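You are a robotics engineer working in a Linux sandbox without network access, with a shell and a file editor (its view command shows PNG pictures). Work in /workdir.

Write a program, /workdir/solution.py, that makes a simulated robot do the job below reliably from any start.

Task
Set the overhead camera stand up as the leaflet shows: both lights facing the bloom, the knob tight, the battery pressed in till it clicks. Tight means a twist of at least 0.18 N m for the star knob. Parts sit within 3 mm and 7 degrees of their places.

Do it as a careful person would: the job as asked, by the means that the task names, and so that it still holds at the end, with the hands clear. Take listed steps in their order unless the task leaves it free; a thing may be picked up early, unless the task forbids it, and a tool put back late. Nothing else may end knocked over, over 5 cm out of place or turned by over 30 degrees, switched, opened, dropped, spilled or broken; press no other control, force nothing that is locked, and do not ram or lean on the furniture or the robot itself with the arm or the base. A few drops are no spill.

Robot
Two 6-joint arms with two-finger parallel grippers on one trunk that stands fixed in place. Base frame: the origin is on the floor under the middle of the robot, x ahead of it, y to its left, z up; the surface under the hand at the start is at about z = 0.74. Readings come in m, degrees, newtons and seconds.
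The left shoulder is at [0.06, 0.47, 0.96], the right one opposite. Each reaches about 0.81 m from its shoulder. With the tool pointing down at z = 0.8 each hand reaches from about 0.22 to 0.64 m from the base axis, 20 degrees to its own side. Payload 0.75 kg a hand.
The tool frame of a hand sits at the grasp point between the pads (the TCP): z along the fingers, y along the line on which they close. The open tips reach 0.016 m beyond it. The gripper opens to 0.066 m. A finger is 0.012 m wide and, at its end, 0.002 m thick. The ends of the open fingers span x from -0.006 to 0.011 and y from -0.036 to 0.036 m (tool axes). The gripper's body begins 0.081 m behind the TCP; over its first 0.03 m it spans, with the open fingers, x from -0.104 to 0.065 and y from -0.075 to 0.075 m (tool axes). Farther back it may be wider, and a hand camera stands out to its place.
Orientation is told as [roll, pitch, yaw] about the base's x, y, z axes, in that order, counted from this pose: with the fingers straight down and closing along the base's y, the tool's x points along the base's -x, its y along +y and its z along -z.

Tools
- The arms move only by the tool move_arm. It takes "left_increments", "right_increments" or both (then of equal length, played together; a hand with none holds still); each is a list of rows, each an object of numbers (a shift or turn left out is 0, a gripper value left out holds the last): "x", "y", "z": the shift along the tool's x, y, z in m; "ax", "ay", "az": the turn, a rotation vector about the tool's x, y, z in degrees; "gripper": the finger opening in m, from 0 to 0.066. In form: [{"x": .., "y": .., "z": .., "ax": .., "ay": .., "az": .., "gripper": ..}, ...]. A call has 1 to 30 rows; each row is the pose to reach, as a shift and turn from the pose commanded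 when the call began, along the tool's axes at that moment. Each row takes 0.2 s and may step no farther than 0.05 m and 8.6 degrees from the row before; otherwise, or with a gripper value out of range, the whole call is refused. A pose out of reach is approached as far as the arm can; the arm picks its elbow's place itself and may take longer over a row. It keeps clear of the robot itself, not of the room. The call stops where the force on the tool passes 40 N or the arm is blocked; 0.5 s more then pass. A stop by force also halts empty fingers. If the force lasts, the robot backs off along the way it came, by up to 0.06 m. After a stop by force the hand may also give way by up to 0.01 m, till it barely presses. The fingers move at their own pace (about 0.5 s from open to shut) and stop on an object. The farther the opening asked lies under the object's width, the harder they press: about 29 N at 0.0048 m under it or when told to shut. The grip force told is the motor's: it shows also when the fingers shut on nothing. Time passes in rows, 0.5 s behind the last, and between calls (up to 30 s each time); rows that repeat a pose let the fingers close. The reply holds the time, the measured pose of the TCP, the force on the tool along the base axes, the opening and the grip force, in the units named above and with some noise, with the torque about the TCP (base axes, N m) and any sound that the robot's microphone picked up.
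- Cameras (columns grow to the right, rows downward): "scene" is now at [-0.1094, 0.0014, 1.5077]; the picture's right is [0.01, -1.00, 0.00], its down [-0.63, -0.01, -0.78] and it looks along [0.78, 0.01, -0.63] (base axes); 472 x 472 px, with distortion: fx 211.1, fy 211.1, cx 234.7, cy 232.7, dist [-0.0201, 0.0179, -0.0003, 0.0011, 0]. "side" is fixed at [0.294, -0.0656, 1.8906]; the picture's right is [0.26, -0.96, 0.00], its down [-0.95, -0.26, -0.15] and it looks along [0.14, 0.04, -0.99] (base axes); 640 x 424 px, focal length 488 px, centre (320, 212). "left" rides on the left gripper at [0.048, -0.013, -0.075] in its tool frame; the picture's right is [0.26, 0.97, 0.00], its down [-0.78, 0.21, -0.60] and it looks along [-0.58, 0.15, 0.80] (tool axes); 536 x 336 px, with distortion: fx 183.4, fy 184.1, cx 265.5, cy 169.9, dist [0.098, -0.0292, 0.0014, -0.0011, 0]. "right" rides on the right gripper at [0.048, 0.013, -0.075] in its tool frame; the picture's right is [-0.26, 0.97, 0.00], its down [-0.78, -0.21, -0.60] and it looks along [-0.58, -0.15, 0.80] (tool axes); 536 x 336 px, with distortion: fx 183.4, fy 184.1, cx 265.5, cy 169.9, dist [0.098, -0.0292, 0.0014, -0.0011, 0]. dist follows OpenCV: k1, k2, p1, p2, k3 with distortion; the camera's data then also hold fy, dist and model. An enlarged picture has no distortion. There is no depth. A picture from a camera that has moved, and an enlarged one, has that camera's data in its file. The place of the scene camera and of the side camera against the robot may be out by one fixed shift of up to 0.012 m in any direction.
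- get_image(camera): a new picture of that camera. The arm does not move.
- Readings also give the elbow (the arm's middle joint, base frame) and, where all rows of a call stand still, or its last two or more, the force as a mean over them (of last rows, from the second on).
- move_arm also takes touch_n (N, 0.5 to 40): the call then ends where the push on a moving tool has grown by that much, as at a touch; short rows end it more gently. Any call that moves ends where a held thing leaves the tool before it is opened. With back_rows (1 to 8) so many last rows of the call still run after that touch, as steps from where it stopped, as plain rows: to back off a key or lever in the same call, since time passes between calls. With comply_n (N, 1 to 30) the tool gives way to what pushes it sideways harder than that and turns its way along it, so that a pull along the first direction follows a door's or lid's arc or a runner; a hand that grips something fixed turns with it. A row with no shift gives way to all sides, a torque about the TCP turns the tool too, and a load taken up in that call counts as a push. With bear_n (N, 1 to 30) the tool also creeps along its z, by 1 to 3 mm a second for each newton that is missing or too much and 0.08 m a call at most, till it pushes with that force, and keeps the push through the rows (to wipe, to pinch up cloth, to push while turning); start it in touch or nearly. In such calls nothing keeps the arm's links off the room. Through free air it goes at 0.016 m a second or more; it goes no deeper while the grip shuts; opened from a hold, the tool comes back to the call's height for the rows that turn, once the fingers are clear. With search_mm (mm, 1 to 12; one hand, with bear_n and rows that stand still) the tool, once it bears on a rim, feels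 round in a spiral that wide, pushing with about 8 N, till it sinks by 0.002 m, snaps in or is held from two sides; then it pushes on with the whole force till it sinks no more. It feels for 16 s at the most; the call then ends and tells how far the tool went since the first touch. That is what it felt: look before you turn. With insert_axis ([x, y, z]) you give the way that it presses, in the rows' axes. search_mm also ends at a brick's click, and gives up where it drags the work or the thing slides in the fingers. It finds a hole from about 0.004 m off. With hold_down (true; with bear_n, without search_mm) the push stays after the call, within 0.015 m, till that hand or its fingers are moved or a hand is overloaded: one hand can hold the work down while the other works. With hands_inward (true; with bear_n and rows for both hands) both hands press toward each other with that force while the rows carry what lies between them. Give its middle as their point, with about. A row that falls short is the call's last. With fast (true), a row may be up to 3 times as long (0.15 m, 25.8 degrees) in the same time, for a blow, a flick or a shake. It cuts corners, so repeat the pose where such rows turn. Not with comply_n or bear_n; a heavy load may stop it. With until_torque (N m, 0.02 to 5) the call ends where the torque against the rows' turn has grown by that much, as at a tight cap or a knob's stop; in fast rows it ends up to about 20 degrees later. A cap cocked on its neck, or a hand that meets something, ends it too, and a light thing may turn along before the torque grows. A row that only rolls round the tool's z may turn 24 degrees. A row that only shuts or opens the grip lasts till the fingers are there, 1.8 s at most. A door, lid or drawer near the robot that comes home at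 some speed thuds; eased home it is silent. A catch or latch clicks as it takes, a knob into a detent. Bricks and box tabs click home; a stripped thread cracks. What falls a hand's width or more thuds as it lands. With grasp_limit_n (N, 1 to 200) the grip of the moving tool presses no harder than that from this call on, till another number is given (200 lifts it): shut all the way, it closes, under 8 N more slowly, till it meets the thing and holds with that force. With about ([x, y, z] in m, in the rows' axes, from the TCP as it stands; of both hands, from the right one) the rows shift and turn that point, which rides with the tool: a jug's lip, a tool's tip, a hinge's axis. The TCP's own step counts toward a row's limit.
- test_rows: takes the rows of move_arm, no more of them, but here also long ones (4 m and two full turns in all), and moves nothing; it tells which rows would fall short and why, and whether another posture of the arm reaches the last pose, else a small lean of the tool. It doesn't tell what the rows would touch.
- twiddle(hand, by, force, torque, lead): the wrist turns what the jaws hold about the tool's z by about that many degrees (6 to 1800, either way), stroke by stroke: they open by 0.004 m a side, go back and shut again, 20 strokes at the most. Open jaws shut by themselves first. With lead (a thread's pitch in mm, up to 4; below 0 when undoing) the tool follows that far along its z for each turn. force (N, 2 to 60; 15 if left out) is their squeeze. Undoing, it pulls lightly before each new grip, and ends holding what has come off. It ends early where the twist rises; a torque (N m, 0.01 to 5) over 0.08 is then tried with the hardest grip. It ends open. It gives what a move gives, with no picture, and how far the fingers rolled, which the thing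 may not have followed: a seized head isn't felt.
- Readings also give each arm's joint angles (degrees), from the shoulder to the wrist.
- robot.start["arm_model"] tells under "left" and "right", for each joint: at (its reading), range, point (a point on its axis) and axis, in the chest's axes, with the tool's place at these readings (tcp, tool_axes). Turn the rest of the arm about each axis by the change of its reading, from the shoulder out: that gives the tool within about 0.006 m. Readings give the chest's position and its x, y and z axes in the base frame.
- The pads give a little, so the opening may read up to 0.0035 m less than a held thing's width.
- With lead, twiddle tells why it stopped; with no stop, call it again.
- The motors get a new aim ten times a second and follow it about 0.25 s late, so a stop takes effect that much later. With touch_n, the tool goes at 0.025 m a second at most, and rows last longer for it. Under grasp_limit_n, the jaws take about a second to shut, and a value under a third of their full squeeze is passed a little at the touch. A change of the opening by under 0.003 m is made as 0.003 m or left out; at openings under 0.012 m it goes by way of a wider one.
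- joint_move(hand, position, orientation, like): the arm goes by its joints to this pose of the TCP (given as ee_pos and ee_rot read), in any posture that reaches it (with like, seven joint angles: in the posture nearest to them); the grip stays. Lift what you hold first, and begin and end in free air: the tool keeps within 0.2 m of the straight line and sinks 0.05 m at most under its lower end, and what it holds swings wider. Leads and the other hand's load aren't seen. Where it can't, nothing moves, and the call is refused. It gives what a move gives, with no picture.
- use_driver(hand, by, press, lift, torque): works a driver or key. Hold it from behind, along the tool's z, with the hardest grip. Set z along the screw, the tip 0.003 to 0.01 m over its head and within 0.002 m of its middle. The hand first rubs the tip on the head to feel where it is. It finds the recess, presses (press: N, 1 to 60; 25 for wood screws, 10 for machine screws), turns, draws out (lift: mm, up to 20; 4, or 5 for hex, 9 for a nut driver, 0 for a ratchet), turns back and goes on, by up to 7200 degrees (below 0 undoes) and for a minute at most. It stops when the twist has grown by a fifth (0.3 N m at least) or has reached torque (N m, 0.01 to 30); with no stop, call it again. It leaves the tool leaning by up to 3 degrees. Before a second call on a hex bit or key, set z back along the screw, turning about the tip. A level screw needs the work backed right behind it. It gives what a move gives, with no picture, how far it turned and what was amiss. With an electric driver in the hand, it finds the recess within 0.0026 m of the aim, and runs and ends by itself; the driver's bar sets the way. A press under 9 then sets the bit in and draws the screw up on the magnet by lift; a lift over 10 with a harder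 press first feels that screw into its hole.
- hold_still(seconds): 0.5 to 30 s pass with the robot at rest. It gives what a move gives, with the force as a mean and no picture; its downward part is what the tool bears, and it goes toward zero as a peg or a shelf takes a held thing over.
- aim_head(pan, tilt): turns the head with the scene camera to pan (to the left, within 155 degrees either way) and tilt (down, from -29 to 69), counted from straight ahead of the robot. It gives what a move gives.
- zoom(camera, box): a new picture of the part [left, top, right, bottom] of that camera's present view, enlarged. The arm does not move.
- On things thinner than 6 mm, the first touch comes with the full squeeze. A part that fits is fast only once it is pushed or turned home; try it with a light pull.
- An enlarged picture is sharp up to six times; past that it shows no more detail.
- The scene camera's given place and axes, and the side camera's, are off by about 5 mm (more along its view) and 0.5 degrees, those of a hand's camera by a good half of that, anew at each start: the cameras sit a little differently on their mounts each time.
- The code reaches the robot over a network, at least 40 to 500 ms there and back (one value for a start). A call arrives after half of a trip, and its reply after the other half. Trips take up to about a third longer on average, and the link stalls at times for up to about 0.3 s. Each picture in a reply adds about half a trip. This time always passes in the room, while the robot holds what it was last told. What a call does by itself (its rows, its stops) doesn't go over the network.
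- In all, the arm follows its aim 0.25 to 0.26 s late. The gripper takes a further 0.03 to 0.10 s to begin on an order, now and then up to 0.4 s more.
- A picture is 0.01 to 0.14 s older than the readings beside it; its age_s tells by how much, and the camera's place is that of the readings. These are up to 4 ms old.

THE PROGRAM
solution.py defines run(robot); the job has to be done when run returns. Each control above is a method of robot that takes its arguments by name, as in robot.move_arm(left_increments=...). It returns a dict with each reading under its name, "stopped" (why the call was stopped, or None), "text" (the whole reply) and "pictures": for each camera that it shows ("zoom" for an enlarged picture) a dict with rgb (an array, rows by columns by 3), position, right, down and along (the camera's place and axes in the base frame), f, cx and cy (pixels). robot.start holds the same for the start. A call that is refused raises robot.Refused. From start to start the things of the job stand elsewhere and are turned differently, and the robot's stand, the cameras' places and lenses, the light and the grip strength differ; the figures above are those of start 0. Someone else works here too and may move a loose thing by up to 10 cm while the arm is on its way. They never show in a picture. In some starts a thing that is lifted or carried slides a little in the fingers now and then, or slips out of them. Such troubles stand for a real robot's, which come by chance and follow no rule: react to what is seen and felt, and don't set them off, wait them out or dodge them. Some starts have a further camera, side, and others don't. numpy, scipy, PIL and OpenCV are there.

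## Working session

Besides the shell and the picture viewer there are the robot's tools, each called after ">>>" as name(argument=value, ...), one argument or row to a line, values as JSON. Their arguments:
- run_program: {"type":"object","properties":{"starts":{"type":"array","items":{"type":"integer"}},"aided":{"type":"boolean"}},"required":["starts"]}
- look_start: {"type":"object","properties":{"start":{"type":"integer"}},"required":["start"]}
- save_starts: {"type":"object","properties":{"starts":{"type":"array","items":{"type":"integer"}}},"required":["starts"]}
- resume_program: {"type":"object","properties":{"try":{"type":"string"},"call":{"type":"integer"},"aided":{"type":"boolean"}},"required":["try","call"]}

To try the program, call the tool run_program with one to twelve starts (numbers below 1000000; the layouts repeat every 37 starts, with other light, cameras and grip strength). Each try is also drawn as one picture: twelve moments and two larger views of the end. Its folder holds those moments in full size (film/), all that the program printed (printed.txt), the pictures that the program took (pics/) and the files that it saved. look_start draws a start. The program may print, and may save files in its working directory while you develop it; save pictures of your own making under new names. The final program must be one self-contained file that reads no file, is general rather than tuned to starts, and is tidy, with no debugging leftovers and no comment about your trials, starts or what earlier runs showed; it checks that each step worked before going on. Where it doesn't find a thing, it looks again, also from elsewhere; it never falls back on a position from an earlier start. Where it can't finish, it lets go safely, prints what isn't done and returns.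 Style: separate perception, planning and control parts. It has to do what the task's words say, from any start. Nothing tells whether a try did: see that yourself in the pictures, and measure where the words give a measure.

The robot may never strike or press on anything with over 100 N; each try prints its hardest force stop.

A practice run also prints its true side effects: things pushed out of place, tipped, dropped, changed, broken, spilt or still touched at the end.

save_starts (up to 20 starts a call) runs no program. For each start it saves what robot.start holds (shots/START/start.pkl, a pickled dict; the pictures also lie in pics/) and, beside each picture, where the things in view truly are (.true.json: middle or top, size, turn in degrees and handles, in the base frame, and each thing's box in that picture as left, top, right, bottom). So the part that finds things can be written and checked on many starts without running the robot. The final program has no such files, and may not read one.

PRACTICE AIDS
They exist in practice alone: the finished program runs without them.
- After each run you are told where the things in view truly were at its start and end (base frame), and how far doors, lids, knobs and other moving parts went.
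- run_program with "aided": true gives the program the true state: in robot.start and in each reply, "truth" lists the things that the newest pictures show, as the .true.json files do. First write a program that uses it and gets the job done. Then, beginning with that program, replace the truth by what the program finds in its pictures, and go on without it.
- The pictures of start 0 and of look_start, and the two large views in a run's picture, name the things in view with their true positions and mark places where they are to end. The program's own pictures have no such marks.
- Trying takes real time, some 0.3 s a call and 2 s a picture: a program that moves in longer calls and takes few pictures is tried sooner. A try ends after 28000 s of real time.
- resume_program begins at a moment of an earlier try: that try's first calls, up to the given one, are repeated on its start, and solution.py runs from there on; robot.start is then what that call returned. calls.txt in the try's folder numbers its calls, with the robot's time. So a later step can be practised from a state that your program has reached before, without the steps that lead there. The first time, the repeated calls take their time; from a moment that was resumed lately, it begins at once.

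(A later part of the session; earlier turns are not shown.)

>>> run_program(
  starts=[380,381,382,383,384,385,386,387],
)

```text
start 380: the program ran to its end; ended at 1857 s after 895 calls; force stops 0; side effects: none; picture: runs/080_start380/film.png
truly, at the start (base frame, m): camera stand base middle [0.527, -0.025, 0.762], turned -17.0 degrees; turntable plinth middle [0.358, 0.274, 0.768], turned -87.0 degrees; sample bloom middle [0.354, 0.359, 0.769], turned -87.0 degrees; mini panel light middle [0.432, -0.241, 0.766], turned -68.0 degrees; mini panel light middle [0.559, -0.466, 0.748], turned 27.0 degrees; square column middle [0.536, 0.318, 0.845], turned -87.0 degrees; boom arm middle [0.383, 0.496, 0.762], turned -87.0 degrees; counterweight middle [0.611, 0.328, 0.759], turned -5.0 degrees; cube camera middle [0.297, -0.32, 0.758], turned -38.0 degrees; microphone middle [0.504, -0.473, 0.754], turned -82.0 degrees; star knob middle [0.411, 0.349, 0.771], turned 67.0 degrees; camera battery middle [0.356, -0.421, 0.765], turned 146.0 degrees; camera gear board middle [0.474, -0.311, 0.753], turned -85.0 degrees; stand parts board middle [0.454, 0.354, 0.764], turned -87.0 degrees
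truly, at the end (base frame, m): camera stand base middle [0.37, -0.009, 0.762], turned -8.0 degrees; turntable plinth middle [0.364, -0.049, 0.76], turned 172.0 degrees; sample bloom middle [0.364, -0.049, 0.781], turned -1.0 degrees; mini panel light middle [0.27, -0.036, 0.799], turned -9.0 degrees; mini panel light middle [0.458, -0.062, 0.799], turned 172.0 degrees; square column middle [0.379, 0.054, 0.837], turned -98.0 degrees; boom arm middle [0.375, 0.026, 0.914], turned -8.0 degrees; counterweight middle [0.387, 0.11, 0.923], turned -81.0 degrees; cube camera middle [0.364, -0.05, 0.92], turned 172.0 degrees; microphone middle [0.372, 0.002, 0.93], turned 41.0 degrees; star knob middle [0.379, 0.053, 0.925], turned 123.0 degrees; camera battery middle [0.364, -0.05, 0.942], turned 173.0 degrees
The stand is set up.

start 381: the program ran to its end; ended at 1586 s after 842 calls; force stops 0; side effects: none; picture: runs/080_start381/film.png
truly, at the start (base frame, m): camera stand base middle [0.461, 0.029, 0.762], turned -60.0 degrees; turntable plinth middle [0.305, 0.265, 0.768], turned -90.0 degrees; sample bloom middle [0.305, 0.35, 0.769], turned -90.0 degrees; mini panel light middle [0.494, -0.226, 0.791], turned -91.0 degrees; mini panel light middle [0.275, -0.101, 0.748], turned 164.0 degrees; square column middle [0.485, 0.3, 0.845], turned -90.0 degrees; boom arm middle [0.402, 0.42, 0.772], turned -90.0 degrees; counterweight middle [0.384, 0.489, 0.75], turned 15.0 degrees; cube camera middle [0.29, -0.427, 0.764], turned -118.0 degrees; microphone middle [0.531, -0.427, 0.77], turned -128.0 degrees; star knob middle [0.491, 0.236, 0.771], turned -94.0 degrees; camera battery middle [0.308, -0.228, 0.765], turned -108.0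 degrees; camera gear board middle [0.422, -0.284, 0.753], turned -91.0 degrees; stand parts board middle [0.405, 0.34, 0.764], turned -90.0 degrees; camera stand leaflet middle [0.773, -0.278, 0.873], turned -92.0 degrees; blue linen napkin middle [0.577, -0.56, 0.76], its own corners [[0.564, -0.562, 0.741], [0.505, -0.616, 0.741], [0.594, -0.592, 0.787], [0.693, -0.537, 0.741]], 16% lying open
truly, at the end (base frame, m): camera stand base middle [0.353, -0.017, 0.762], turned -7.0 degrees; turntable plinth middle [0.348, -0.056, 0.76], turned 37.0 degrees; sample bloom middle [0.348, -0.056, 0.781], turned -8.0 degrees; mini panel light middle [0.442, -0.068, 0.799], turned 173.0 degrees; mini panel light middle [0.254, -0.046, 0.799], turned -7.0 degrees; square column middle [0.361, 0.047, 0.837], turned -97.0 degrees; boom arm middle [0.357, 0.019, 0.914], turned -8.0 degrees; counterweight middle [0.368, 0.102, 0.922], turned -96.0 degrees; cube camera middle [0.346, -0.057, 0.92], turned -8.0 degrees; microphone middle [0.353, -0.006, 0.931], turned 167.0 degrees; star knob middle [0.361, 0.046, 0.925], turned -51.0 degrees; camera battery middle [0.346, -0.058, 0.943], turned 173.0 degrees
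The stand is set up.

start 382: the program ran to its end; ended at 1885 s after 890 calls; force stops 0; side effects: none; picture: runs/080_start382/film.png
truly, at the start (base frame, m): camera stand base middle [0.476, -0.019, 0.762], turned 100.0 degrees; turntable plinth middle [0.358, 0.239, 0.768], turned -81.0 degrees; sample bloom middle [0.345, 0.323, 0.769], turned -81.0 degrees; mini panel light middle [0.529, -0.564, 0.748], turned -56.0 degrees; mini panel light middle [0.559, -0.548, 0.757], turned 76.0 degrees; square column middle [0.53, 0.301, 0.845], turned -81.0 degrees; boom arm middle [0.388, 0.458, 0.768], turned -99.0 degrees; counterweight middle [0.418, 0.292, 0.768], turned 87.0 degrees; cube camera middle [0.313, -0.493, 0.763], turned 85.0 degrees; microphone middle [0.413, -0.5, 0.75], turned 142.0 degrees; star knob middle [0.559, 0.242, 0.771], turned 148.0 degrees; camera battery middle [0.346, -0.277, 0.765], turned -153.0 degrees; camera gear board middle [0.455, -0.35, 0.753], turned -90.0 degrees; camera stand leaflet middle [0.782, -0.314, 0.873], turned -100.0 degrees; blue linen napkin middle [0.63, -0.612, 0.759], its own corners [[0.612, -0.613, 0.741], [0.556, -0.669, 0.741], [0.652, -0.642, 0.786], [0.743, -0.587, 0.741]], 15% lying open; stand parts board middle [0.445, 0.328, 0.764], turned -81.0 degrees
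truly, at the end (base frame, m): camera stand base middle [0.356, -0.021, 0.762], turned -6.0 degrees; turntable plinth middle [0.352, -0.06, 0.76], turned -42.0 degrees; sample bloom middle [0.352, -0.06, 0.781], turned 40.0 degrees; mini panel light middle [0.447, -0.07, 0.799], turned 175.0 degrees; mini panel light middle [0.258, -0.051, 0.799], turned -6.0 degrees; square column middle [0.362, 0.043, 0.837], turned -5.0 degrees; boom arm middle [0.359, 0.015, 0.914], turned -6.0 degrees; counterweight middle [0.367, 0.099, 0.922], turned 63.0 degrees; cube camera middle [0.352, -0.062, 0.92], turned -5.0 degrees; microphone middle [0.357, -0.009, 0.931], turned 80.0 degrees; star knob middle [0.362, 0.043, 0.925], turned -168.0 degrees; camera battery middle [0.352, -0.062, 0.943], turned 175.0 degrees
The stand is set up.

start 383: the program ran to its end; ended at 1824 s after 1019 calls; force stops 0; side effects: none; picture: runs/080_start383/film.png
truly, at the start (base frame, m): camera stand base middle [0.523, -0.087, 0.762], turned 108.0 degrees; turntable plinth middle [0.401, 0.236, 0.768], turned -84.0 degrees; sample bloom middle [0.392, 0.32, 0.769], turned -84.0 degrees; mini panel light middle [0.575, -0.34, 0.791], turned -90.0 degrees; mini panel light middle [0.579, -0.569, 0.748], turned 5.0 degrees; square column middle [0.576, 0.289, 0.845], turned -84.0 degrees; boom arm middle [0.441, 0.454, 0.768], turned -65.0 degrees; counterweight middle [0.471, 0.29, 0.768], turned 133.0 degrees; cube camera middle [0.476, -0.567, 0.763], turned -6.0 degrees; microphone middle [0.356, -0.473, 0.75], turned -179.0 degrees; star knob middle [0.685, 0.383, 0.753], turned 168.0 degrees; camera battery middle [0.48, -0.503, 0.765], turned -51.0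 degrees; camera gear board middle [0.505, -0.4, 0.753], turned -90.0 degrees
truly, at the end (base frame, m): camera stand base middle [0.386, -0.008, 0.761], turned 0.0 degrees; turntable plinth middle [0.386, -0.049, 0.759], turned -166.0 degrees; sample bloom middle [0.386, -0.049, 0.78], turned -44.0 degrees; mini panel light middle [0.48, -0.049, 0.799], turned 180.0 degrees; mini panel light middle [0.291, -0.048, 0.797], turned 0.0 degrees; square column middle [0.386, 0.056, 0.836], turned -90.0 degrees; boom arm middle [0.384, 0.028, 0.913], turned -1.0 degrees; counterweight middle [0.385, 0.112, 0.921], turned 112.0 degrees; cube camera middle [0.384, -0.05, 0.919], turned -1.0 degrees; microphone middle [0.384, 0.003, 0.93], turned 67.0 degrees; star knob middle [0.385, 0.055, 0.924], turned 134.0 degrees; camera battery middle [0.383, -0.05, 0.942], turned 179.0 degrees
Setback: the base is not where it was.
Setback: the knob is not where it was.
The stand is set up.

start 384: the program ran to its end; ended at 1522 s after 864 calls; force stops 0; side effects: none; picture: runs/080_start384/film.png
truly, at the start (base frame, m): camera stand base middle [0.517, -0.066, 0.762], turned 8.0 degrees; turntable plinth middle [0.403, 0.235, 0.768], turned -86.0 degrees; sample bloom middle [0.397, 0.32, 0.769], turned -86.0 degrees; mini panel light middle [0.622, -0.329, 0.791], turned -90.0 degrees; mini panel light middle [0.614, -0.561, 0.748], turned 122.0 degrees; square column middle [0.58, 0.284, 0.845], turned -86.0 degrees; boom arm middle [0.421, 0.44, 0.77], turned -76.0 degrees; counterweight middle [0.666, 0.288, 0.757], turned -82.0 degrees; cube camera middle [0.502, -0.544, 0.763], turned 143.0 degrees; microphone middle [0.412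, -0.515, 0.75], turned -151.0 degrees; star knob middle [0.552, 0.217, 0.771], turned -25.0 degrees; camera battery middle [0.582, -0.446, 0.765], turned 25.0 degrees; camera gear board middle [0.552, -0.388, 0.753], turned -90.0 degrees; stand parts board middle [0.497, 0.318, 0.764], turned -86.0 degrees; camera stand leaflet middle [0.809, -0.345, 0.873], turned -93.0 degrees
truly, at the end (base frame, m): camera stand base middle [0.395, -0.005, 0.762], turned -5.0 degrees; turntable plinth middle [0.392, -0.045, 0.76], turned -151.0 degrees; sample bloom middle [0.392, -0.045, 0.781], turned 161.0 degrees; mini panel light middle [0.486, -0.053, 0.799], turned 175.0 degrees; mini panel light middle [0.297, -0.036, 0.799], turned -5.0 degrees; square column middle [0.4, 0.059, 0.837], turned -5.0 degrees; boom arm middle [0.398, 0.031, 0.914], turned -5.0 degrees; counterweight middle [0.405, 0.115, 0.923], turned -28.0 degrees; cube camera middle [0.391, -0.046, 0.92], turned 175.0 degrees; microphone middle [0.395, 0.006, 0.93], turned 58.0 degrees; star knob middle [0.4, 0.058, 0.925], turned 67.0 degrees; camera battery middle [0.391, -0.046, 0.942], turned 175.0 degrees
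Setback: the boom is not where it was.
The stand is set up.

start 385: the program ran to its end; ended at 2047 s after 959 calls; force stops 0; side effects: none; picture: runs/080_start385/film.png
truly, at the start (base frame, m): camera stand base middle [0.443, 0.092, 0.762], turned 155.0 degrees; turntable plinth middle [0.305, 0.315, 0.768], turned -90.0 degrees; sample bloom middle [0.305, 0.4, 0.769], turned -90.0 degrees; mini panel light middle [0.488, -0.143, 0.791], turned -84.0 degrees; mini panel light middle [0.466, -0.388, 0.748], turned 0.0 degrees; square column middle [0.485, 0.35, 0.845], turned -90.0 degrees; boom arm middle [0.402, 0.47, 0.772], turned -90.0 degrees; counterweight middle [0.38, 0.315, 0.768], turned -90.0 degrees; cube camera middle [0.317, -0.396, 0.763], turned -139.0 degrees; microphone middle [0.47, -0.347, 0.751], turned -64.0 degrees; star knob middle [0.535, 0.284, 0.771], turned -110.0 degrees; camera battery middle [0.348, -0.136, 0.765], turned -116.0 degrees; camera gear board middle [0.424, -0.21, 0.753], turned -84.0 degrees; stand parts board middle [0.405, 0.39, 0.764], turned -90.0 degrees
truly, at the end (base frame, m): camera stand base middle [0.365, 0.021, 0.762], turned -23.0 degrees; turntable plinth middle [0.35, -0.015, 0.76], turned -30.0 degrees; sample bloom middle [0.349, -0.015, 0.781], turned -54.0 degrees; mini panel light middle [0.437, -0.053, 0.799], turned 157.0 degrees; mini panel light middle [0.262, 0.021, 0.799], turned -23.0 degrees; square column middle [0.39, 0.08, 0.837], turned -113.0 degrees; boom arm middle [0.378, 0.054, 0.914], turned -24.0 degrees; counterweight middle [0.413, 0.131, 0.923], turned -120.0 degrees; cube camera middle [0.347, -0.017, 0.92], turned -24.0 degrees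; microphone middle [0.368, 0.031, 0.93], turned 21.0 degrees; star knob middle [0.39, 0.079, 0.925], turned -12.0 degrees; camera battery middle [0.347, -0.018, 0.942], turned 156.0 degrees
The stand is set up.

start 386: the program ran to its end; ended at 1891 s after 900 calls; force stops 0; side effects: none; picture: runs/080_start386/film.png
truly, at the start (base frame, m): camera stand base middle [0.55, 0.086, 0.762], turned -92.0 degrees; turntable plinth middle [0.348, 0.377, 0.768], turned -96.0 degrees; sample bloom middle [0.358, 0.462, 0.769], turned -96.0 degrees; mini panel light middle [0.551, -0.184, 0.791], turned -93.0 degrees; mini panel light middle [0.481, -0.403, 0.748], turned -93.0 degrees; square column middle [0.531, 0.392, 0.845], turned -96.0 degrees; boom arm middle [0.463, 0.52, 0.772], turned -96.0 degrees; counterweight middle [0.423, 0.369, 0.768], turned -96.0 degrees; cube camera middle [0.306, -0.228, 0.763], turned 6.0 degrees; microphone middle [0.383, -0.412, 0.75], turned 38.0 degrees; star knob middle [0.506, 0.33, 0.771], turned 32.0 degrees; camera battery middle [0.38, -0.304, 0.765], turned 12.0 degrees; camera gear board middle [0.478, -0.24, 0.753], turned -93.0 degrees
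truly, at the end (base frame, m): camera stand base middle [0.364, -0.013, 0.762], turned 3.0 degrees; turntable plinth middle [0.366, -0.053, 0.76], turned 79.0 degrees; sample bloom middle [0.366, -0.052, 0.781], turned -29.0 degrees; mini panel light middle [0.461, -0.048, 0.799], turned -177.0 degrees; mini panel light middle [0.271, -0.058, 0.799], turned 3.0 degrees; square column middle [0.361, 0.051, 0.837], turned 3.0 degrees; boom arm middle [0.362, 0.023, 0.914], turned 2.0 degrees; counterweight middle [0.359, 0.107, 0.922], turned -133.0 degrees; cube camera middle [0.365, -0.055, 0.92], turned 2.0 degrees; microphone middle [0.363, -0.002, 0.931], turned -161.0 degrees; star knob middle [0.361, 0.051, 0.925], turned 73.0 degrees; camera battery middle [0.365, -0.055, 0.943], turned -177.0 degrees
Setback: the light is not in its place.
Setback: the microphone is not where it was.
The stand is set up.

start 387: the program ran to its end; ended at 1674 s after 918 calls; force stops 0; side effects: none; picture: runs/080_start387/film.png
truly, at the start (base frame, m): camera stand base middle [0.567, -0.043, 0.762], turned -167.0 degrees; turntable plinth middle [0.408, 0.222, 0.768], turned -85.0 degrees; sample bloom middle [0.401, 0.307, 0.769], turned -85.0 degrees; mini panel light middle [0.613, -0.248, 0.791], turned -87.0 degrees; mini panel light middle [0.376, -0.425, 0.748], turned 85.0 degrees; square column middle [0.584, 0.272, 0.845], turned -85.0 degrees; boom arm middle [0.425, 0.453, 0.767], turned 141.0 degrees; counterweight middle [0.525, 0.199, 0.768], turned 84.0 degrees; cube camera middle [0.481, -0.509, 0.763], turned -11.0 degrees; microphone middle [0.614, -0.496, 0.75], turned -61.0 degrees; star knob middle [0.497, 0.327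, 0.771], turned -47.0 degrees; camera battery middle [0.52, -0.259, 0.765], turned 99.0 degrees; camera gear board middle [0.546, -0.312, 0.753], turned -87.0 degrees; stand parts board middle [0.501, 0.305, 0.764], turned -85.0 degrees
truly, at the end (base frame, m): camera stand base middle [0.393, -0.017, 0.761], turned 0.0 degrees; turntable plinth middle [0.392, -0.056, 0.759], turned -64.0 degrees; sample bloom middle [0.392, -0.056, 0.78], turned -52.0 degrees; mini panel light middle [0.487, -0.058, 0.799], turned 180.0 degrees; mini panel light middle [0.297, -0.056, 0.797], turned -1.0 degrees; square column middle [0.393, 0.048, 0.836], turned -91.0 degrees; boom arm middle [0.391, 0.02, 0.913], turned -2.0 degrees; counterweight middle [0.393, 0.104, 0.921], turned 60.0 degrees; cube camera middle [0.388, -0.058, 0.919], turned -2.0 degrees; microphone middle [0.39, -0.005, 0.93], turned 65.0 degrees; star knob middle [0.392, 0.047, 0.924], turned 8.0 degrees; camera battery middle [0.388, -0.058, 0.942], turned 179.0 degrees
Setback: the light is not where it was.
The stand is set up.
```

```bash
cd /workdir; md5sum solution.py dev/final_v5.py; wc -l solution.py; cat dev/ends.py; ls; grep -n "open(\|pickle\|np.load\|truth\|imwrite\|\.save(" solution.py | head
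```

```text
09358eba08cacaeaabdc1d90c31794ab  solution.py
09358eba08cacaeaabdc1d90c31794ab  dev/final_v5.py
2929 solution.py
import sys,glob,os,json,cv2,numpy as np
rows=[]
for run in sys.argv[1:]:
  for d in sorted(glob.glob(f'/workdir/runs/{int(run):03d}_start*')):
    fs=sorted(glob.glob(d+'/pics/*_zoom.png'),key=lambda f:int(os.path.basename(f).split('_')[0]))
    sc=[f for f in fs[-30:] if cv2.imread(f).shape[0]==cv2.imread(f).shape[1]]
    ims=[cv2.resize(cv2.imread(f),(400,400)) for f in (sc[-5],)]
    im=np.hstack(ims); im=(255*(im/255.)**0.7).astype('u1'); cv2.putText(im,d.split('_')[-1],(4,18),0,0.6,(0,255,255),2); rows.append(im)
while len(rows)%4: rows.append(0*rows[0])
cv2.imwrite('/tmp/a.png',np.vstack([np.hstack(rows[i:i+4]) for i in range(0,len(rows),4)]))
dev
pics
runs
shots
solution.py
src
start0
tab.py
```

```bash
cd /workdir; python3 dev/ends.py 79 80; ls runs | tail -20; ls runs/080_start387; cat /tmp/fin/u.py; tail -15 runs/080_start387/printed.txt
```

```text
078_start361
078_start363
078_start368
078_start369
079_start372
079_start373
079_start374
079_start375
079_start376
079_start377
079_start378
079_start379
080_start380
080_start381
080_start382
080_start383
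080_start384
080_start385
080_start386
080_start387
calls.txt
film
film.png
pics
printed.txt
solution.py
import numpy as np
D={
340:"391 29 762 -32;369 -5 760 -125;369 -5 781 -46;451 -55 799 148;290 44 799 -31;425 83 837 57;410 60 914 -33;456 131 922 -150;368 -6 920 -33;396 39 931 169;425 83 925 -24;368 -6 943 147",
341:"357 -14 762 -11;349 -54 760 -135;349 -54 781 -132;441 -72 799 169;256 -34 799 -11;369 49 837 -102;363 22 914 -12;381 105 922 -39;347 -53 921 168;357 -2 931 102;369 49 925 178;347 -53 943 169",
342:"364 30 762 -25;347 -6 760 -28;347 -6 781 -20;434 -47 799 155;262 34 799 -25;392 88 837 -115;380 64 914 -26;416 139 922 -56;345 -6 920 -26;369 41 931 -54;392 88 925 102;345 -6 943 155",
343:"368 -5 762 -8;362 -45 760 -28;362 -45 781 -9;456 -58 799 172;268 -32 799 -8;377 58 837 -8;372 30 914 -9;385 113 923 -56;360 -46 919 172;368 5 930 70;376 57 925 121;360 -47 942 172",
344:"353 -16 762 -7;348 -55 760 18;348 -55 781 -10;443 -67 799 173;254 -45 799 -6;361 48 837 -97;357 20 914 -8;368 103 923 -104;346 -57 920 -8;353 -5 931 -162;361 47 925 -57;346 -58 942 173",
345:"381 -10 762 -10;374 -49 760 -166;374 -49 781 8;468 -66 799 170;280 -34 799 -9;391 53 837 -10;386 26 914 -10;401 108 922 58;373 -51 920 -10;383 2 931 70;391 53 925 179;373 -51 943 170",
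346:"378 -10 761 -2;377 -51 759 -157;376 -51 780 161;471 -54 799 178;281 -47 797 -3;380 55 836 -93;377 27 913 -3;381 111 921 108;374 -51 919 -3;375 2 930 64;378 54 924 -172;374 -51 942 177",
347:"391 -4 761 -4;388 -44 759 -55;388 -44 780 157;483 -51 799 176;293 -37 797 -5;395 60 836 -5;393 33 913 -5;400 115 921 -27;386 -45 919 175;390 8 930 43;395 60 924 71;386 -45 942 175",
348:"350 2 762 -7;345 -38 760 124;344 -37 781 -13;439 -49 799 173;251 -27 799 -7;357 66 837 -97;353 39 914 -8;364 121 922 -120;343 -39 920 -7;349 14 931 23;357 66 925 -58;343 -39 943 173",
349:"378 0 762 -8;373 -40 760 -2;373 -40 781 -28;468 -52 799 172;279 -27 799 -8;387 63 837 -98;383 36 914 -8;394 119 922 -131;372 -42 920 172;380 12 931 75;387 63 925 61;372 -42 942 172",
350:"391 3 761 -5;388 -36 759 -78;387 -36 780 -61;482 -44 799 176;293 -29 797 -5;395 68 836 -95;391 40 913 -6;400 123 921 74;383 -37 919 -7;388 15 930 57;394 67 924 4;382 -37 942 173",
351:"355 -12 762 -18;343 -50 760 160;342 -50 781 5;433 -80 799 162;252 -21 799 -18;375 49 837 -18;366 23 914 -19;393 102 922 -98;342 -50 920 -19;359 -1 931 -144;375 49 925 50;342 -50 943 160",
352:"370 -12 762 -3;368 -51 760 -33;368 -51 781 -19;463 -57 799 177;273 -47 799 -3;373 52 837 -3;371 24 914 -5;379 107 923 155;363 -54 920 174;369 -1 930 60;373 51 925 -8;363 -54 942 175",
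353:"391 1 761 -1;390 -40 759 -76;390 -40 780 -106;485 -41 799 178;294 -37 797 -2;391 65 836 -92;389 37 913 -3;394 121 921 22;384 -40 919 -3;387 12 930 62;390 65 924 8;383 -40 942 177",
354:"383 -15 761 1;383 -56 759 -152;383 -55 780 -176;478 -54 799 -179;288 -56 797 1;381 49 836 -89;380 21 913 0;381 105 921 64;379 -57 919 -1;380 -4 929 167;380 48 924 -49;379 -57 942 179",
355:"365 -16 762 -8;360 -56 760 -163;360 -56 781 145;454 -68 799 172;265 -43 799 -8;373 48 837 -8;369 20 914 -8;381 103 923 -119;359 -56 920 -8;365 -4 930 89;373 47 925 -175;359 -56 942 -9"}
N='base plinth bloom lightF lightN column boom weight camera mic knob battery'.split()
P=dict(plinth='base',bloom='plinth',lightF='base',lightN='base',column='base',boom='column',weight='boom',camera='boom',mic='boom',knob='column',battery='camera')
NOM=dict(base=(0,0,0),plinth=(0,-40,-2),bloom=(0,-40,19),lightF=(95,-40,37),lightN=(-95,-40,37),column=(0,65,75),boom=(0,37.5,152),weight=(0,121,160),camera=(0,-40,159),mic=(0,13,169),knob=(0,65,163),battery=(0,-40,182))
def rot(a): a=np.radians(a); return np.array([[np.cos(a),np.sin(a),0],[-np.sin(a),np.cos(a),0],[0,0,1]])
for s,t in D.items():
    v=dict(zip(N,[np.array(x.split(),float) for x in t.split(';')])); R={};B={};Y={}
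    for n,p in P.items():
        ref=v['boom'][3] if p in('boom','camera') else v['base'][3]
        R[n]=np.linalg.norm(rot(ref)@(v[n][:3]-v[p][:3])-np.subtract(NOM[n],NOM[p]))
        B[n]=np.linalg.norm(rot(v['base'][3])@(v[n][:3]-v['base'][:3])-NOM[n])
        if n in('lightF','lightN','column','boom','camera','battery'): Y[n]=abs((v[n][3]-v['base'][3]+45)%90-45)
    face=[(v[n][3]-v['base'][3]-a+180)%360-180 for n,a in(('lightF',180),('lightN',0))]
    f=lambda d:'%s %.1f'%max(d.items(),key=lambda e:e[1])
    print(s,'| on its carrier:',f(R),'| from base:',f(B),'| yaw:',f(Y),'| lights',face,'| battery',v['battery'][2]-v['camera'][2],'| base z',v['base'][2])
Setback: the light is not where it was.
The stand is set up.
```

View /tmp/a.png

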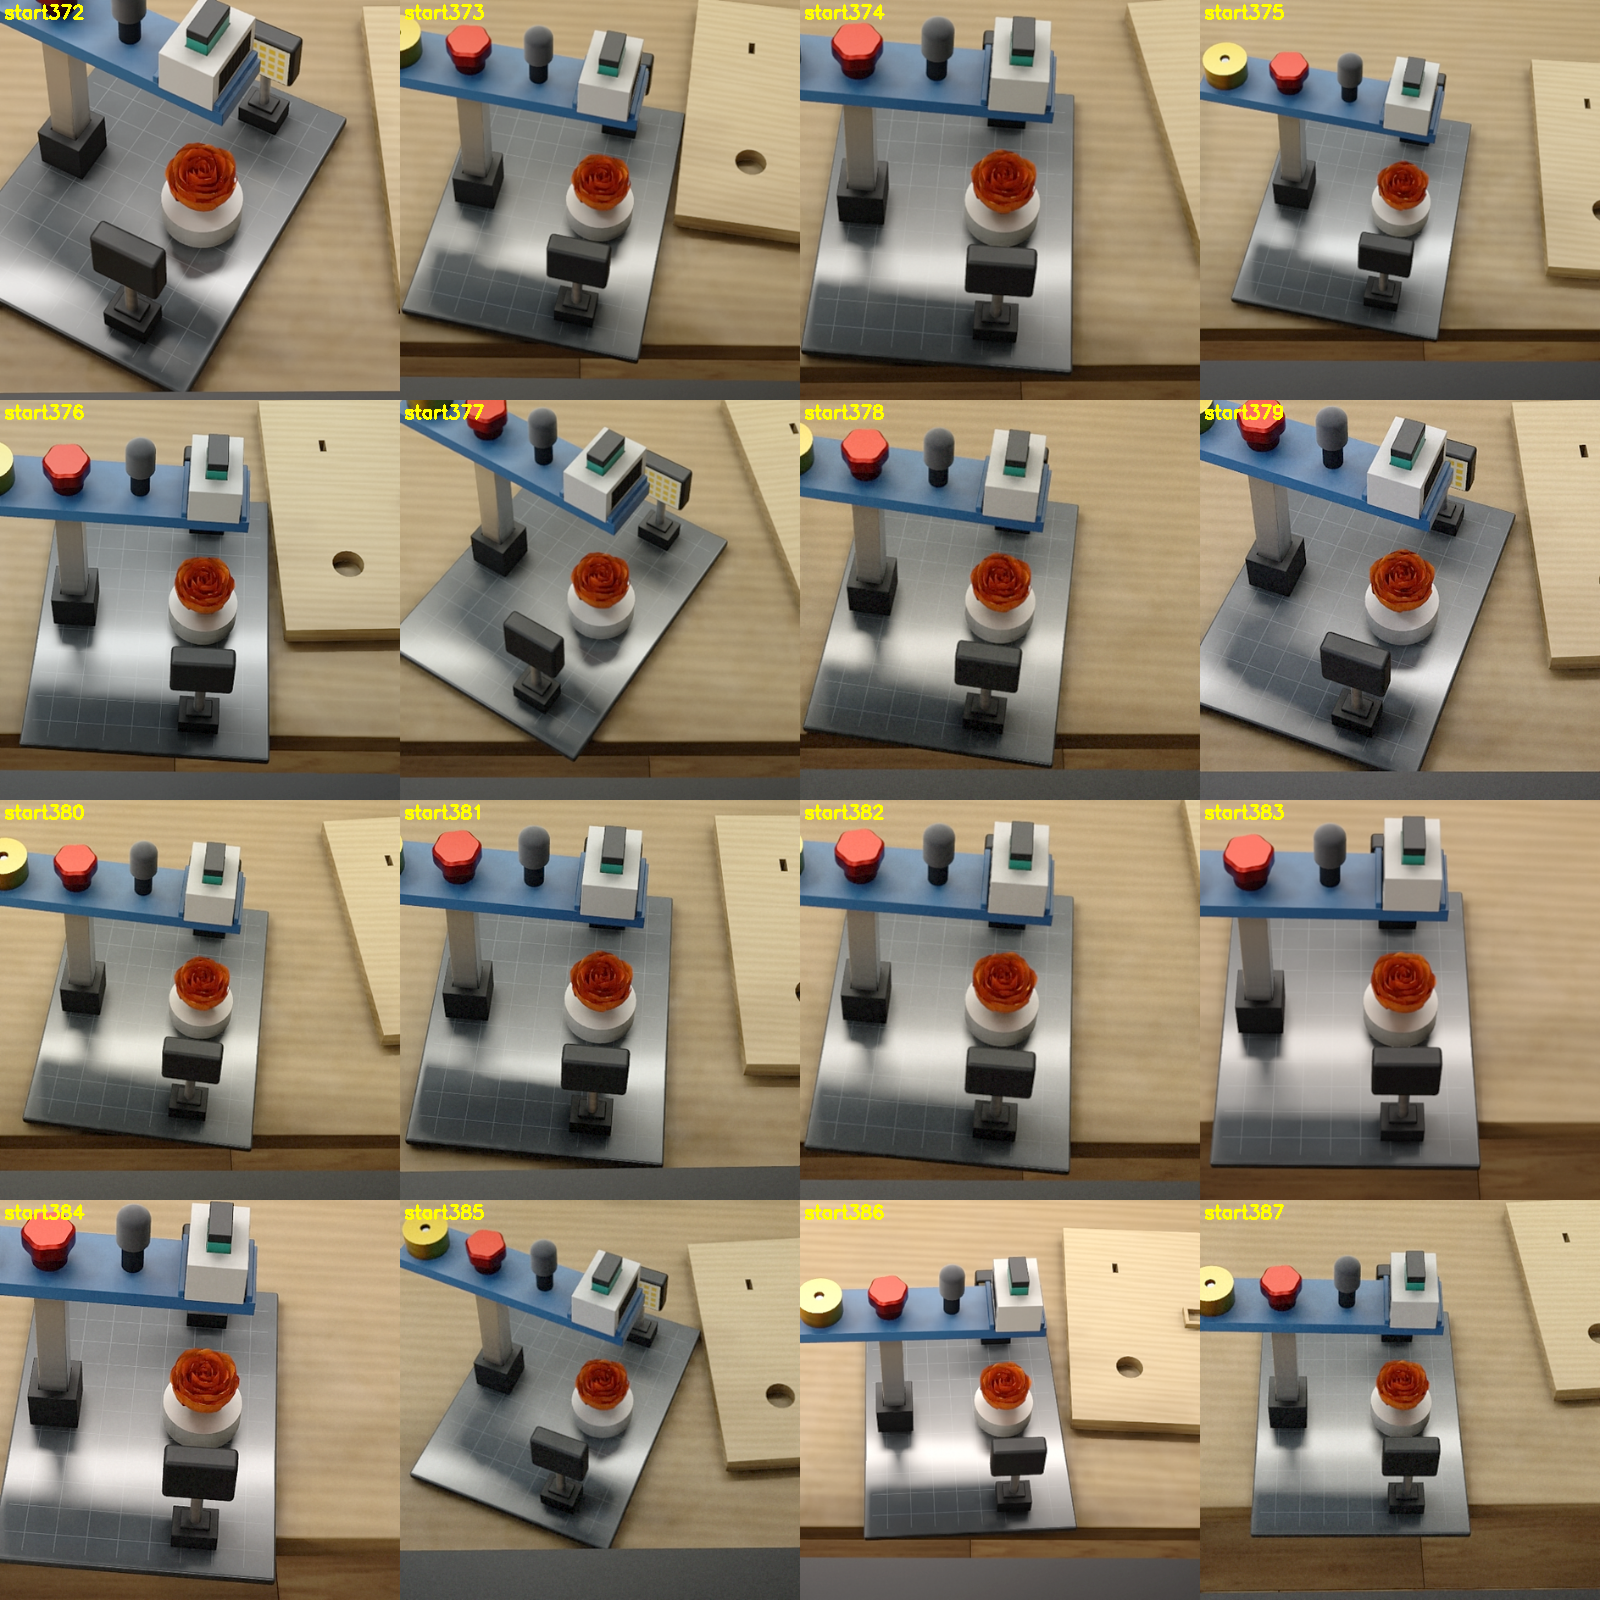

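```bash
cd /workdir; for d in runs/079_* runs/080_*; do md5sum $d/solution.py; done | cut -c1-32 | sort | uniq -c
```

```text
     16 09358eba08cacaeaabdc1d90c31794ab
```

>>> run_program(
  starts=[388,389,390,391,392],
  aided=false,
)

```text
start 388: the program ran to its end; ended at 2002 s after 896 calls; force stops 0; side effects: none; picture: runs/081_start388/film.png
truly, at the start (base frame, m): camera stand base middle [0.442, 0.006, 0.762], turned -102.0 degrees; turntable plinth middle [0.303, 0.228, 0.768], turned -88.0 degrees; sample bloom middle [0.3, 0.313, 0.769], turned -88.0 degrees; mini panel light middle [0.484, -0.452, 0.748], turned -151.0 degrees; mini panel light middle [0.217, -0.208, 0.787], turned -134.0 degrees; square column middle [0.482, 0.269, 0.845], turned -88.0 degrees; boom arm middle [0.395, 0.386, 0.772], turned -88.0 degrees; counterweight middle [0.378, 0.231, 0.768], turned -88.0 degrees; cube camera middle [0.37, -0.278, 0.767], turned -80.0 degrees; microphone middle [0.381, -0.403, 0.777], turned -80.0 degrees; star knob middle [0.403, 0.29, 0.771], turned -72.0 degrees; camera battery middle [0.333, -0.5, 0.747], turned -85.0 degrees; camera gear board middle [0.443, -0.321, 0.753], turned -80.0 degrees; stand parts board middle [0.4, 0.306, 0.764], turned -88.0 degrees
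truly, at the end (base frame, m): camera stand base middle [0.36, -0.012, 0.762], turned -15.0 degrees; turntable plinth middle [0.349, -0.05, 0.76], turned 159.0 degrees; sample bloom middle [0.348, -0.05, 0.781], turned 6.0 degrees; mini panel light middle [0.44, -0.075, 0.799], turned 165.0 degrees; mini panel light middle [0.257, -0.025, 0.799], turned -16.0 degrees; square column middle [0.377, 0.05, 0.837], turned -15.0 degrees; boom arm middle [0.369, 0.023, 0.914], turned -16.0 degrees; counterweight middle [0.392, 0.104, 0.923], turned -82.0 degrees; cube camera middle [0.348, -0.051, 0.92], turned -16.0 degrees; microphone middle [0.362, -0.001, 0.93], turned -155.0 degrees; star knob middle [0.376, 0.049, 0.925], turned -6.0 degrees; camera battery middle [0.348, -0.052, 0.942], turned 165.0 degrees
The stand is set up.

start 389: the program ran to its end; ended at 1522 s after 773 calls; force stops 0; side effects: none; picture: runs/081_start389/film.png
truly, at the start (base frame, m): camera stand base middle [0.471, 0.102, 0.762], turned 18.0 degrees; turntable plinth middle [0.355, 0.315, 0.768], turned -90.0 degrees; sample bloom middle [0.355, 0.4, 0.769], turned -90.0 degrees; mini panel light middle [0.548, -0.147, 0.791], turned -89.0 degrees; mini panel light middle [0.48, -0.4, 0.748], turned -48.0 degrees; square column middle [0.535, 0.35, 0.845], turned -90.0 degrees; boom arm middle [0.452, 0.47, 0.772], turned -90.0 degrees; counterweight middle [0.478, 0.535, 0.75], turned -81.0 degrees; cube camera middle [0.306, -0.164, 0.763], turned 84.0 degrees; microphone middle [0.365, -0.42, 0.75], turned -165.0 degrees; star knob middle [0.413, 0.537, 0.753], turned 57.0 degrees; camera battery middle [0.388, -0.231, 0.765], turned 45.0 degrees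; camera gear board middle [0.479, -0.208, 0.753], turned -89.0 degrees; stand parts board middle [0.455, 0.39, 0.764], turned -90.0 degrees
truly, at the end (base frame, m): camera stand base middle [0.374, 0.003, 0.762], turned -13.0 degrees; turntable plinth middle [0.365, -0.036, 0.76], turned 27.0 degrees; sample bloom middle [0.365, -0.036, 0.781], turned -27.0 degrees; mini panel light middle [0.458, -0.057, 0.799], turned 167.0 degrees; mini panel light middle [0.273, -0.015, 0.799], turned -14.0 degrees; square column middle [0.389, 0.065, 0.837], turned -13.0 degrees; boom arm middle [0.382, 0.038, 0.914], turned -13.0 degrees; counterweight middle [0.401, 0.119, 0.923], turned 168.0 degrees; cube camera middle [0.364, -0.038, 0.92], turned 167.0 degrees; microphone middle [0.376, 0.013, 0.93], turned 66.0 degrees; star knob middle [0.389, 0.064, 0.925], turned 56.0 degrees; camera battery middle [0.364, -0.038, 0.943], turned 167.0 degrees
The stand is set up.

start 390: the program ran to its end; ended at 1464 s after 788 calls; force stops 0; side effects: none; picture: runs/081_start390/film.png
truly, at the start (base frame, m): camera stand base middle [0.54, -0.001, 0.762], turned 34.0 degrees; turntable plinth middle [0.402, 0.28, 0.768], turned -95.0 degrees; sample bloom middle [0.409, 0.365, 0.769], turned -95.0 degrees; mini panel light middle [0.479, -0.409, 0.766], turned 88.0 degrees; mini panel light middle [0.395, -0.232, 0.772], turned 136.0 degrees; square column middle [0.584, 0.301, 0.845], turned -95.0 degrees; boom arm middle [0.477, 0.478, 0.77], turned -120.0 degrees; counterweight middle [0.674, 0.315, 0.757], turned -89.0 degrees; cube camera middle [0.565, -0.427, 0.765], turned -22.0 degrees; microphone middle [0.356, -0.335,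 0.75], turned -176.0 degrees; star knob middle [0.498, 0.244, 0.771], turned -40.0 degrees; camera battery middle [0.45, -0.304, 0.765], turned -111.0 degrees; camera gear board middle [0.521, -0.296, 0.753], turned -91.0 degrees; stand parts board middle [0.508, 0.347, 0.764], turned -95.0 degrees
truly, at the end (base frame, m): camera stand base middle [0.401, 0.006, 0.762], turned -7.0 degrees; turntable plinth middle [0.396, -0.034, 0.76], turned 168.0 degrees; sample bloom middle [0.397, -0.034, 0.781], turned -52.0 degrees; mini panel light middle [0.302, -0.022, 0.799], turned -7.0 degrees; mini panel light middle [0.49, -0.045, 0.799], turned 173.0 degrees; square column middle [0.409, 0.07, 0.837], turned -7.0 degrees; boom arm middle [0.405, 0.042, 0.914], turned -7.0 degrees; counterweight middle [0.416, 0.124, 0.923], turned 32.0 degrees; cube camera middle [0.396, -0.035, 0.92], turned -8.0 degrees; microphone middle [0.402, 0.017, 0.93], turned 89.0 degrees; star knob middle [0.408, 0.069, 0.925], turned 4.0 degrees; camera battery middle [0.396, -0.036, 0.942], turned 172.0 degrees
The stand is set up.

start 391: the program ran to its end; ended at 1589 s after 787 calls; force stops 0; side effects: none; picture: runs/081_start391/film.png
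truly, at the start (base frame, m): camera stand base middle [0.566, -0.016, 0.762], turned -64.0 degrees; turntable plinth middle [0.411, 0.22, 0.768], turned -83.0 degrees; sample bloom middle [0.402, 0.305, 0.769], turned -83.0 degrees; mini panel light middle [0.451, -0.317, 0.766], turned 95.0 degrees; mini panel light middle [0.55, -0.524, 0.748], turned 49.0 degrees; square column middle [0.586, 0.276, 0.845], turned -83.0 degrees; boom arm middle [0.49, 0.386, 0.772], turned -83.0 degrees; counterweight middle [0.587, 0.216, 0.768], turned 92.0 degrees; cube camera middle [0.367, -0.268, 0.765], turned -2.0 degrees; microphone middle [0.353, -0.334, 0.75], turned -161.0 degrees; star knob middle [0.462, 0.441, 0.753], turned -160.0 degrees; camera battery middle [0.466, -0.379, 0.765], turned 2.0 degrees; stand parts board middle [0.502, 0.306, 0.764], turned -83.0 degrees; camera gear board middle [0.515, -0.331, 0.753], turned -88.0 degrees
truly, at the end (base frame, m): camera stand base middle [0.396, 0.0, 0.762], turned -7.0 degrees; turntable plinth middle [0.392, -0.039, 0.76], turned -142.0 degrees; sample bloom middle [0.392, -0.039, 0.781], turned -162.0 degrees; mini panel light middle [0.485, -0.051, 0.799], turned 173.0 degrees; mini panel light middle [0.297, -0.027, 0.799], turned -7.0 degrees; square column middle [0.405, 0.065, 0.837], turned -9.0 degrees; boom arm middle [0.4, 0.038, 0.914], turned -11.0 degrees; counterweight middle [0.623, 0.013, 0.757], turned -53.0 degrees; cube camera middle [0.367, -0.268, 0.765], turned -2.0 degrees; microphone middle [0.353, -0.334, 0.75], turned -161.0 degrees; star knob middle [0.405, 0.065, 0.925], turned -59.0 degrees; camera battery middle [0.466, -0.379, 0.765], turned 2.0 degrees
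Setback: the base is not where it was.
Setback: the left arm stopped in row 9 (left hand): the held thing left the tool; the commanded pose is now the measured one.
Setback: there is no way to grip the counterweight.
Setback: there is no way to grip the counterweight.
Setback: there is no way to grip the counterweight.
Setback: there is no way to grip the counterweight.
Setback: there is no way to grip the counterweight.
Setback: there is no way to grip the counterweight.
Setback: there is no way to grip the counterweight.
Not done: counterweight, camera, battery, microphone.

start 392: the program ran to its end; ended at 1614 s after 856 calls; force stops 0; side effects: none; picture: runs/081_start392/film.png
truly, at the start (base frame, m): camera stand base middle [0.505, -0.02, 0.762], turned 3.0 degrees; turntable plinth middle [0.349, 0.22, 0.768], turned -96.0 degrees; sample bloom middle [0.358, 0.304, 0.769], turned -96.0 degrees; mini panel light middle [0.525, -0.29, 0.791], turned -90.0 degrees; mini panel light middle [0.523, -0.493, 0.748], turned -156.0 degrees; square column middle [0.532, 0.234, 0.845], turned -96.0 degrees; boom arm middle [0.439, 0.404, 0.772], turned 60.0 degrees; counterweight middle [0.599, 0.169, 0.759], turned -48.0 degrees; cube camera middle [0.424, -0.514, 0.763], turned -100.0 degrees; microphone middle [0.336, -0.49, 0.75], turned -102.0 degrees; star knob middle [0.418, 0.299, 0.771], turned 101.0 degrees; camera battery middle [0.279, -0.295, 0.747], turned 19.0 degrees; camera gear board middle [0.455, -0.35, 0.753], turned -90.0 degrees; stand parts board middle [0.457, 0.283, 0.764], turned -96.0 degrees
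truly, at the end (base frame, m): camera stand base middle [0.364, -0.016, 0.762], turned -8.0 degrees; turntable plinth middle [0.358, -0.055, 0.76], turned -168.0 degrees; sample bloom middle [0.358, -0.055, 0.781], turned -6.0 degrees; mini panel light middle [0.452, -0.069, 0.799], turned 172.0 degrees; mini panel light middle [0.264, -0.042, 0.799], turned -8.0 degrees; square column middle [0.373, 0.048, 0.837], turned -8.0 degrees; boom arm middle [0.369, 0.021, 0.914], turned -9.0 degrees; counterweight middle [0.382, 0.103, 0.922], turned -149.0 degrees; cube camera middle [0.358, -0.056, 0.92], turned -8.0 degrees; microphone middle [0.365, -0.004, 0.931], turned 95.0 degrees; star knob middle [0.373, 0.048, 0.925], turned -178.0 degrees; camera battery middle [0.358, -0.056, 0.943], turned -8.0 degrees
Setback: the battery is not where it was.
The stand is set up.
```

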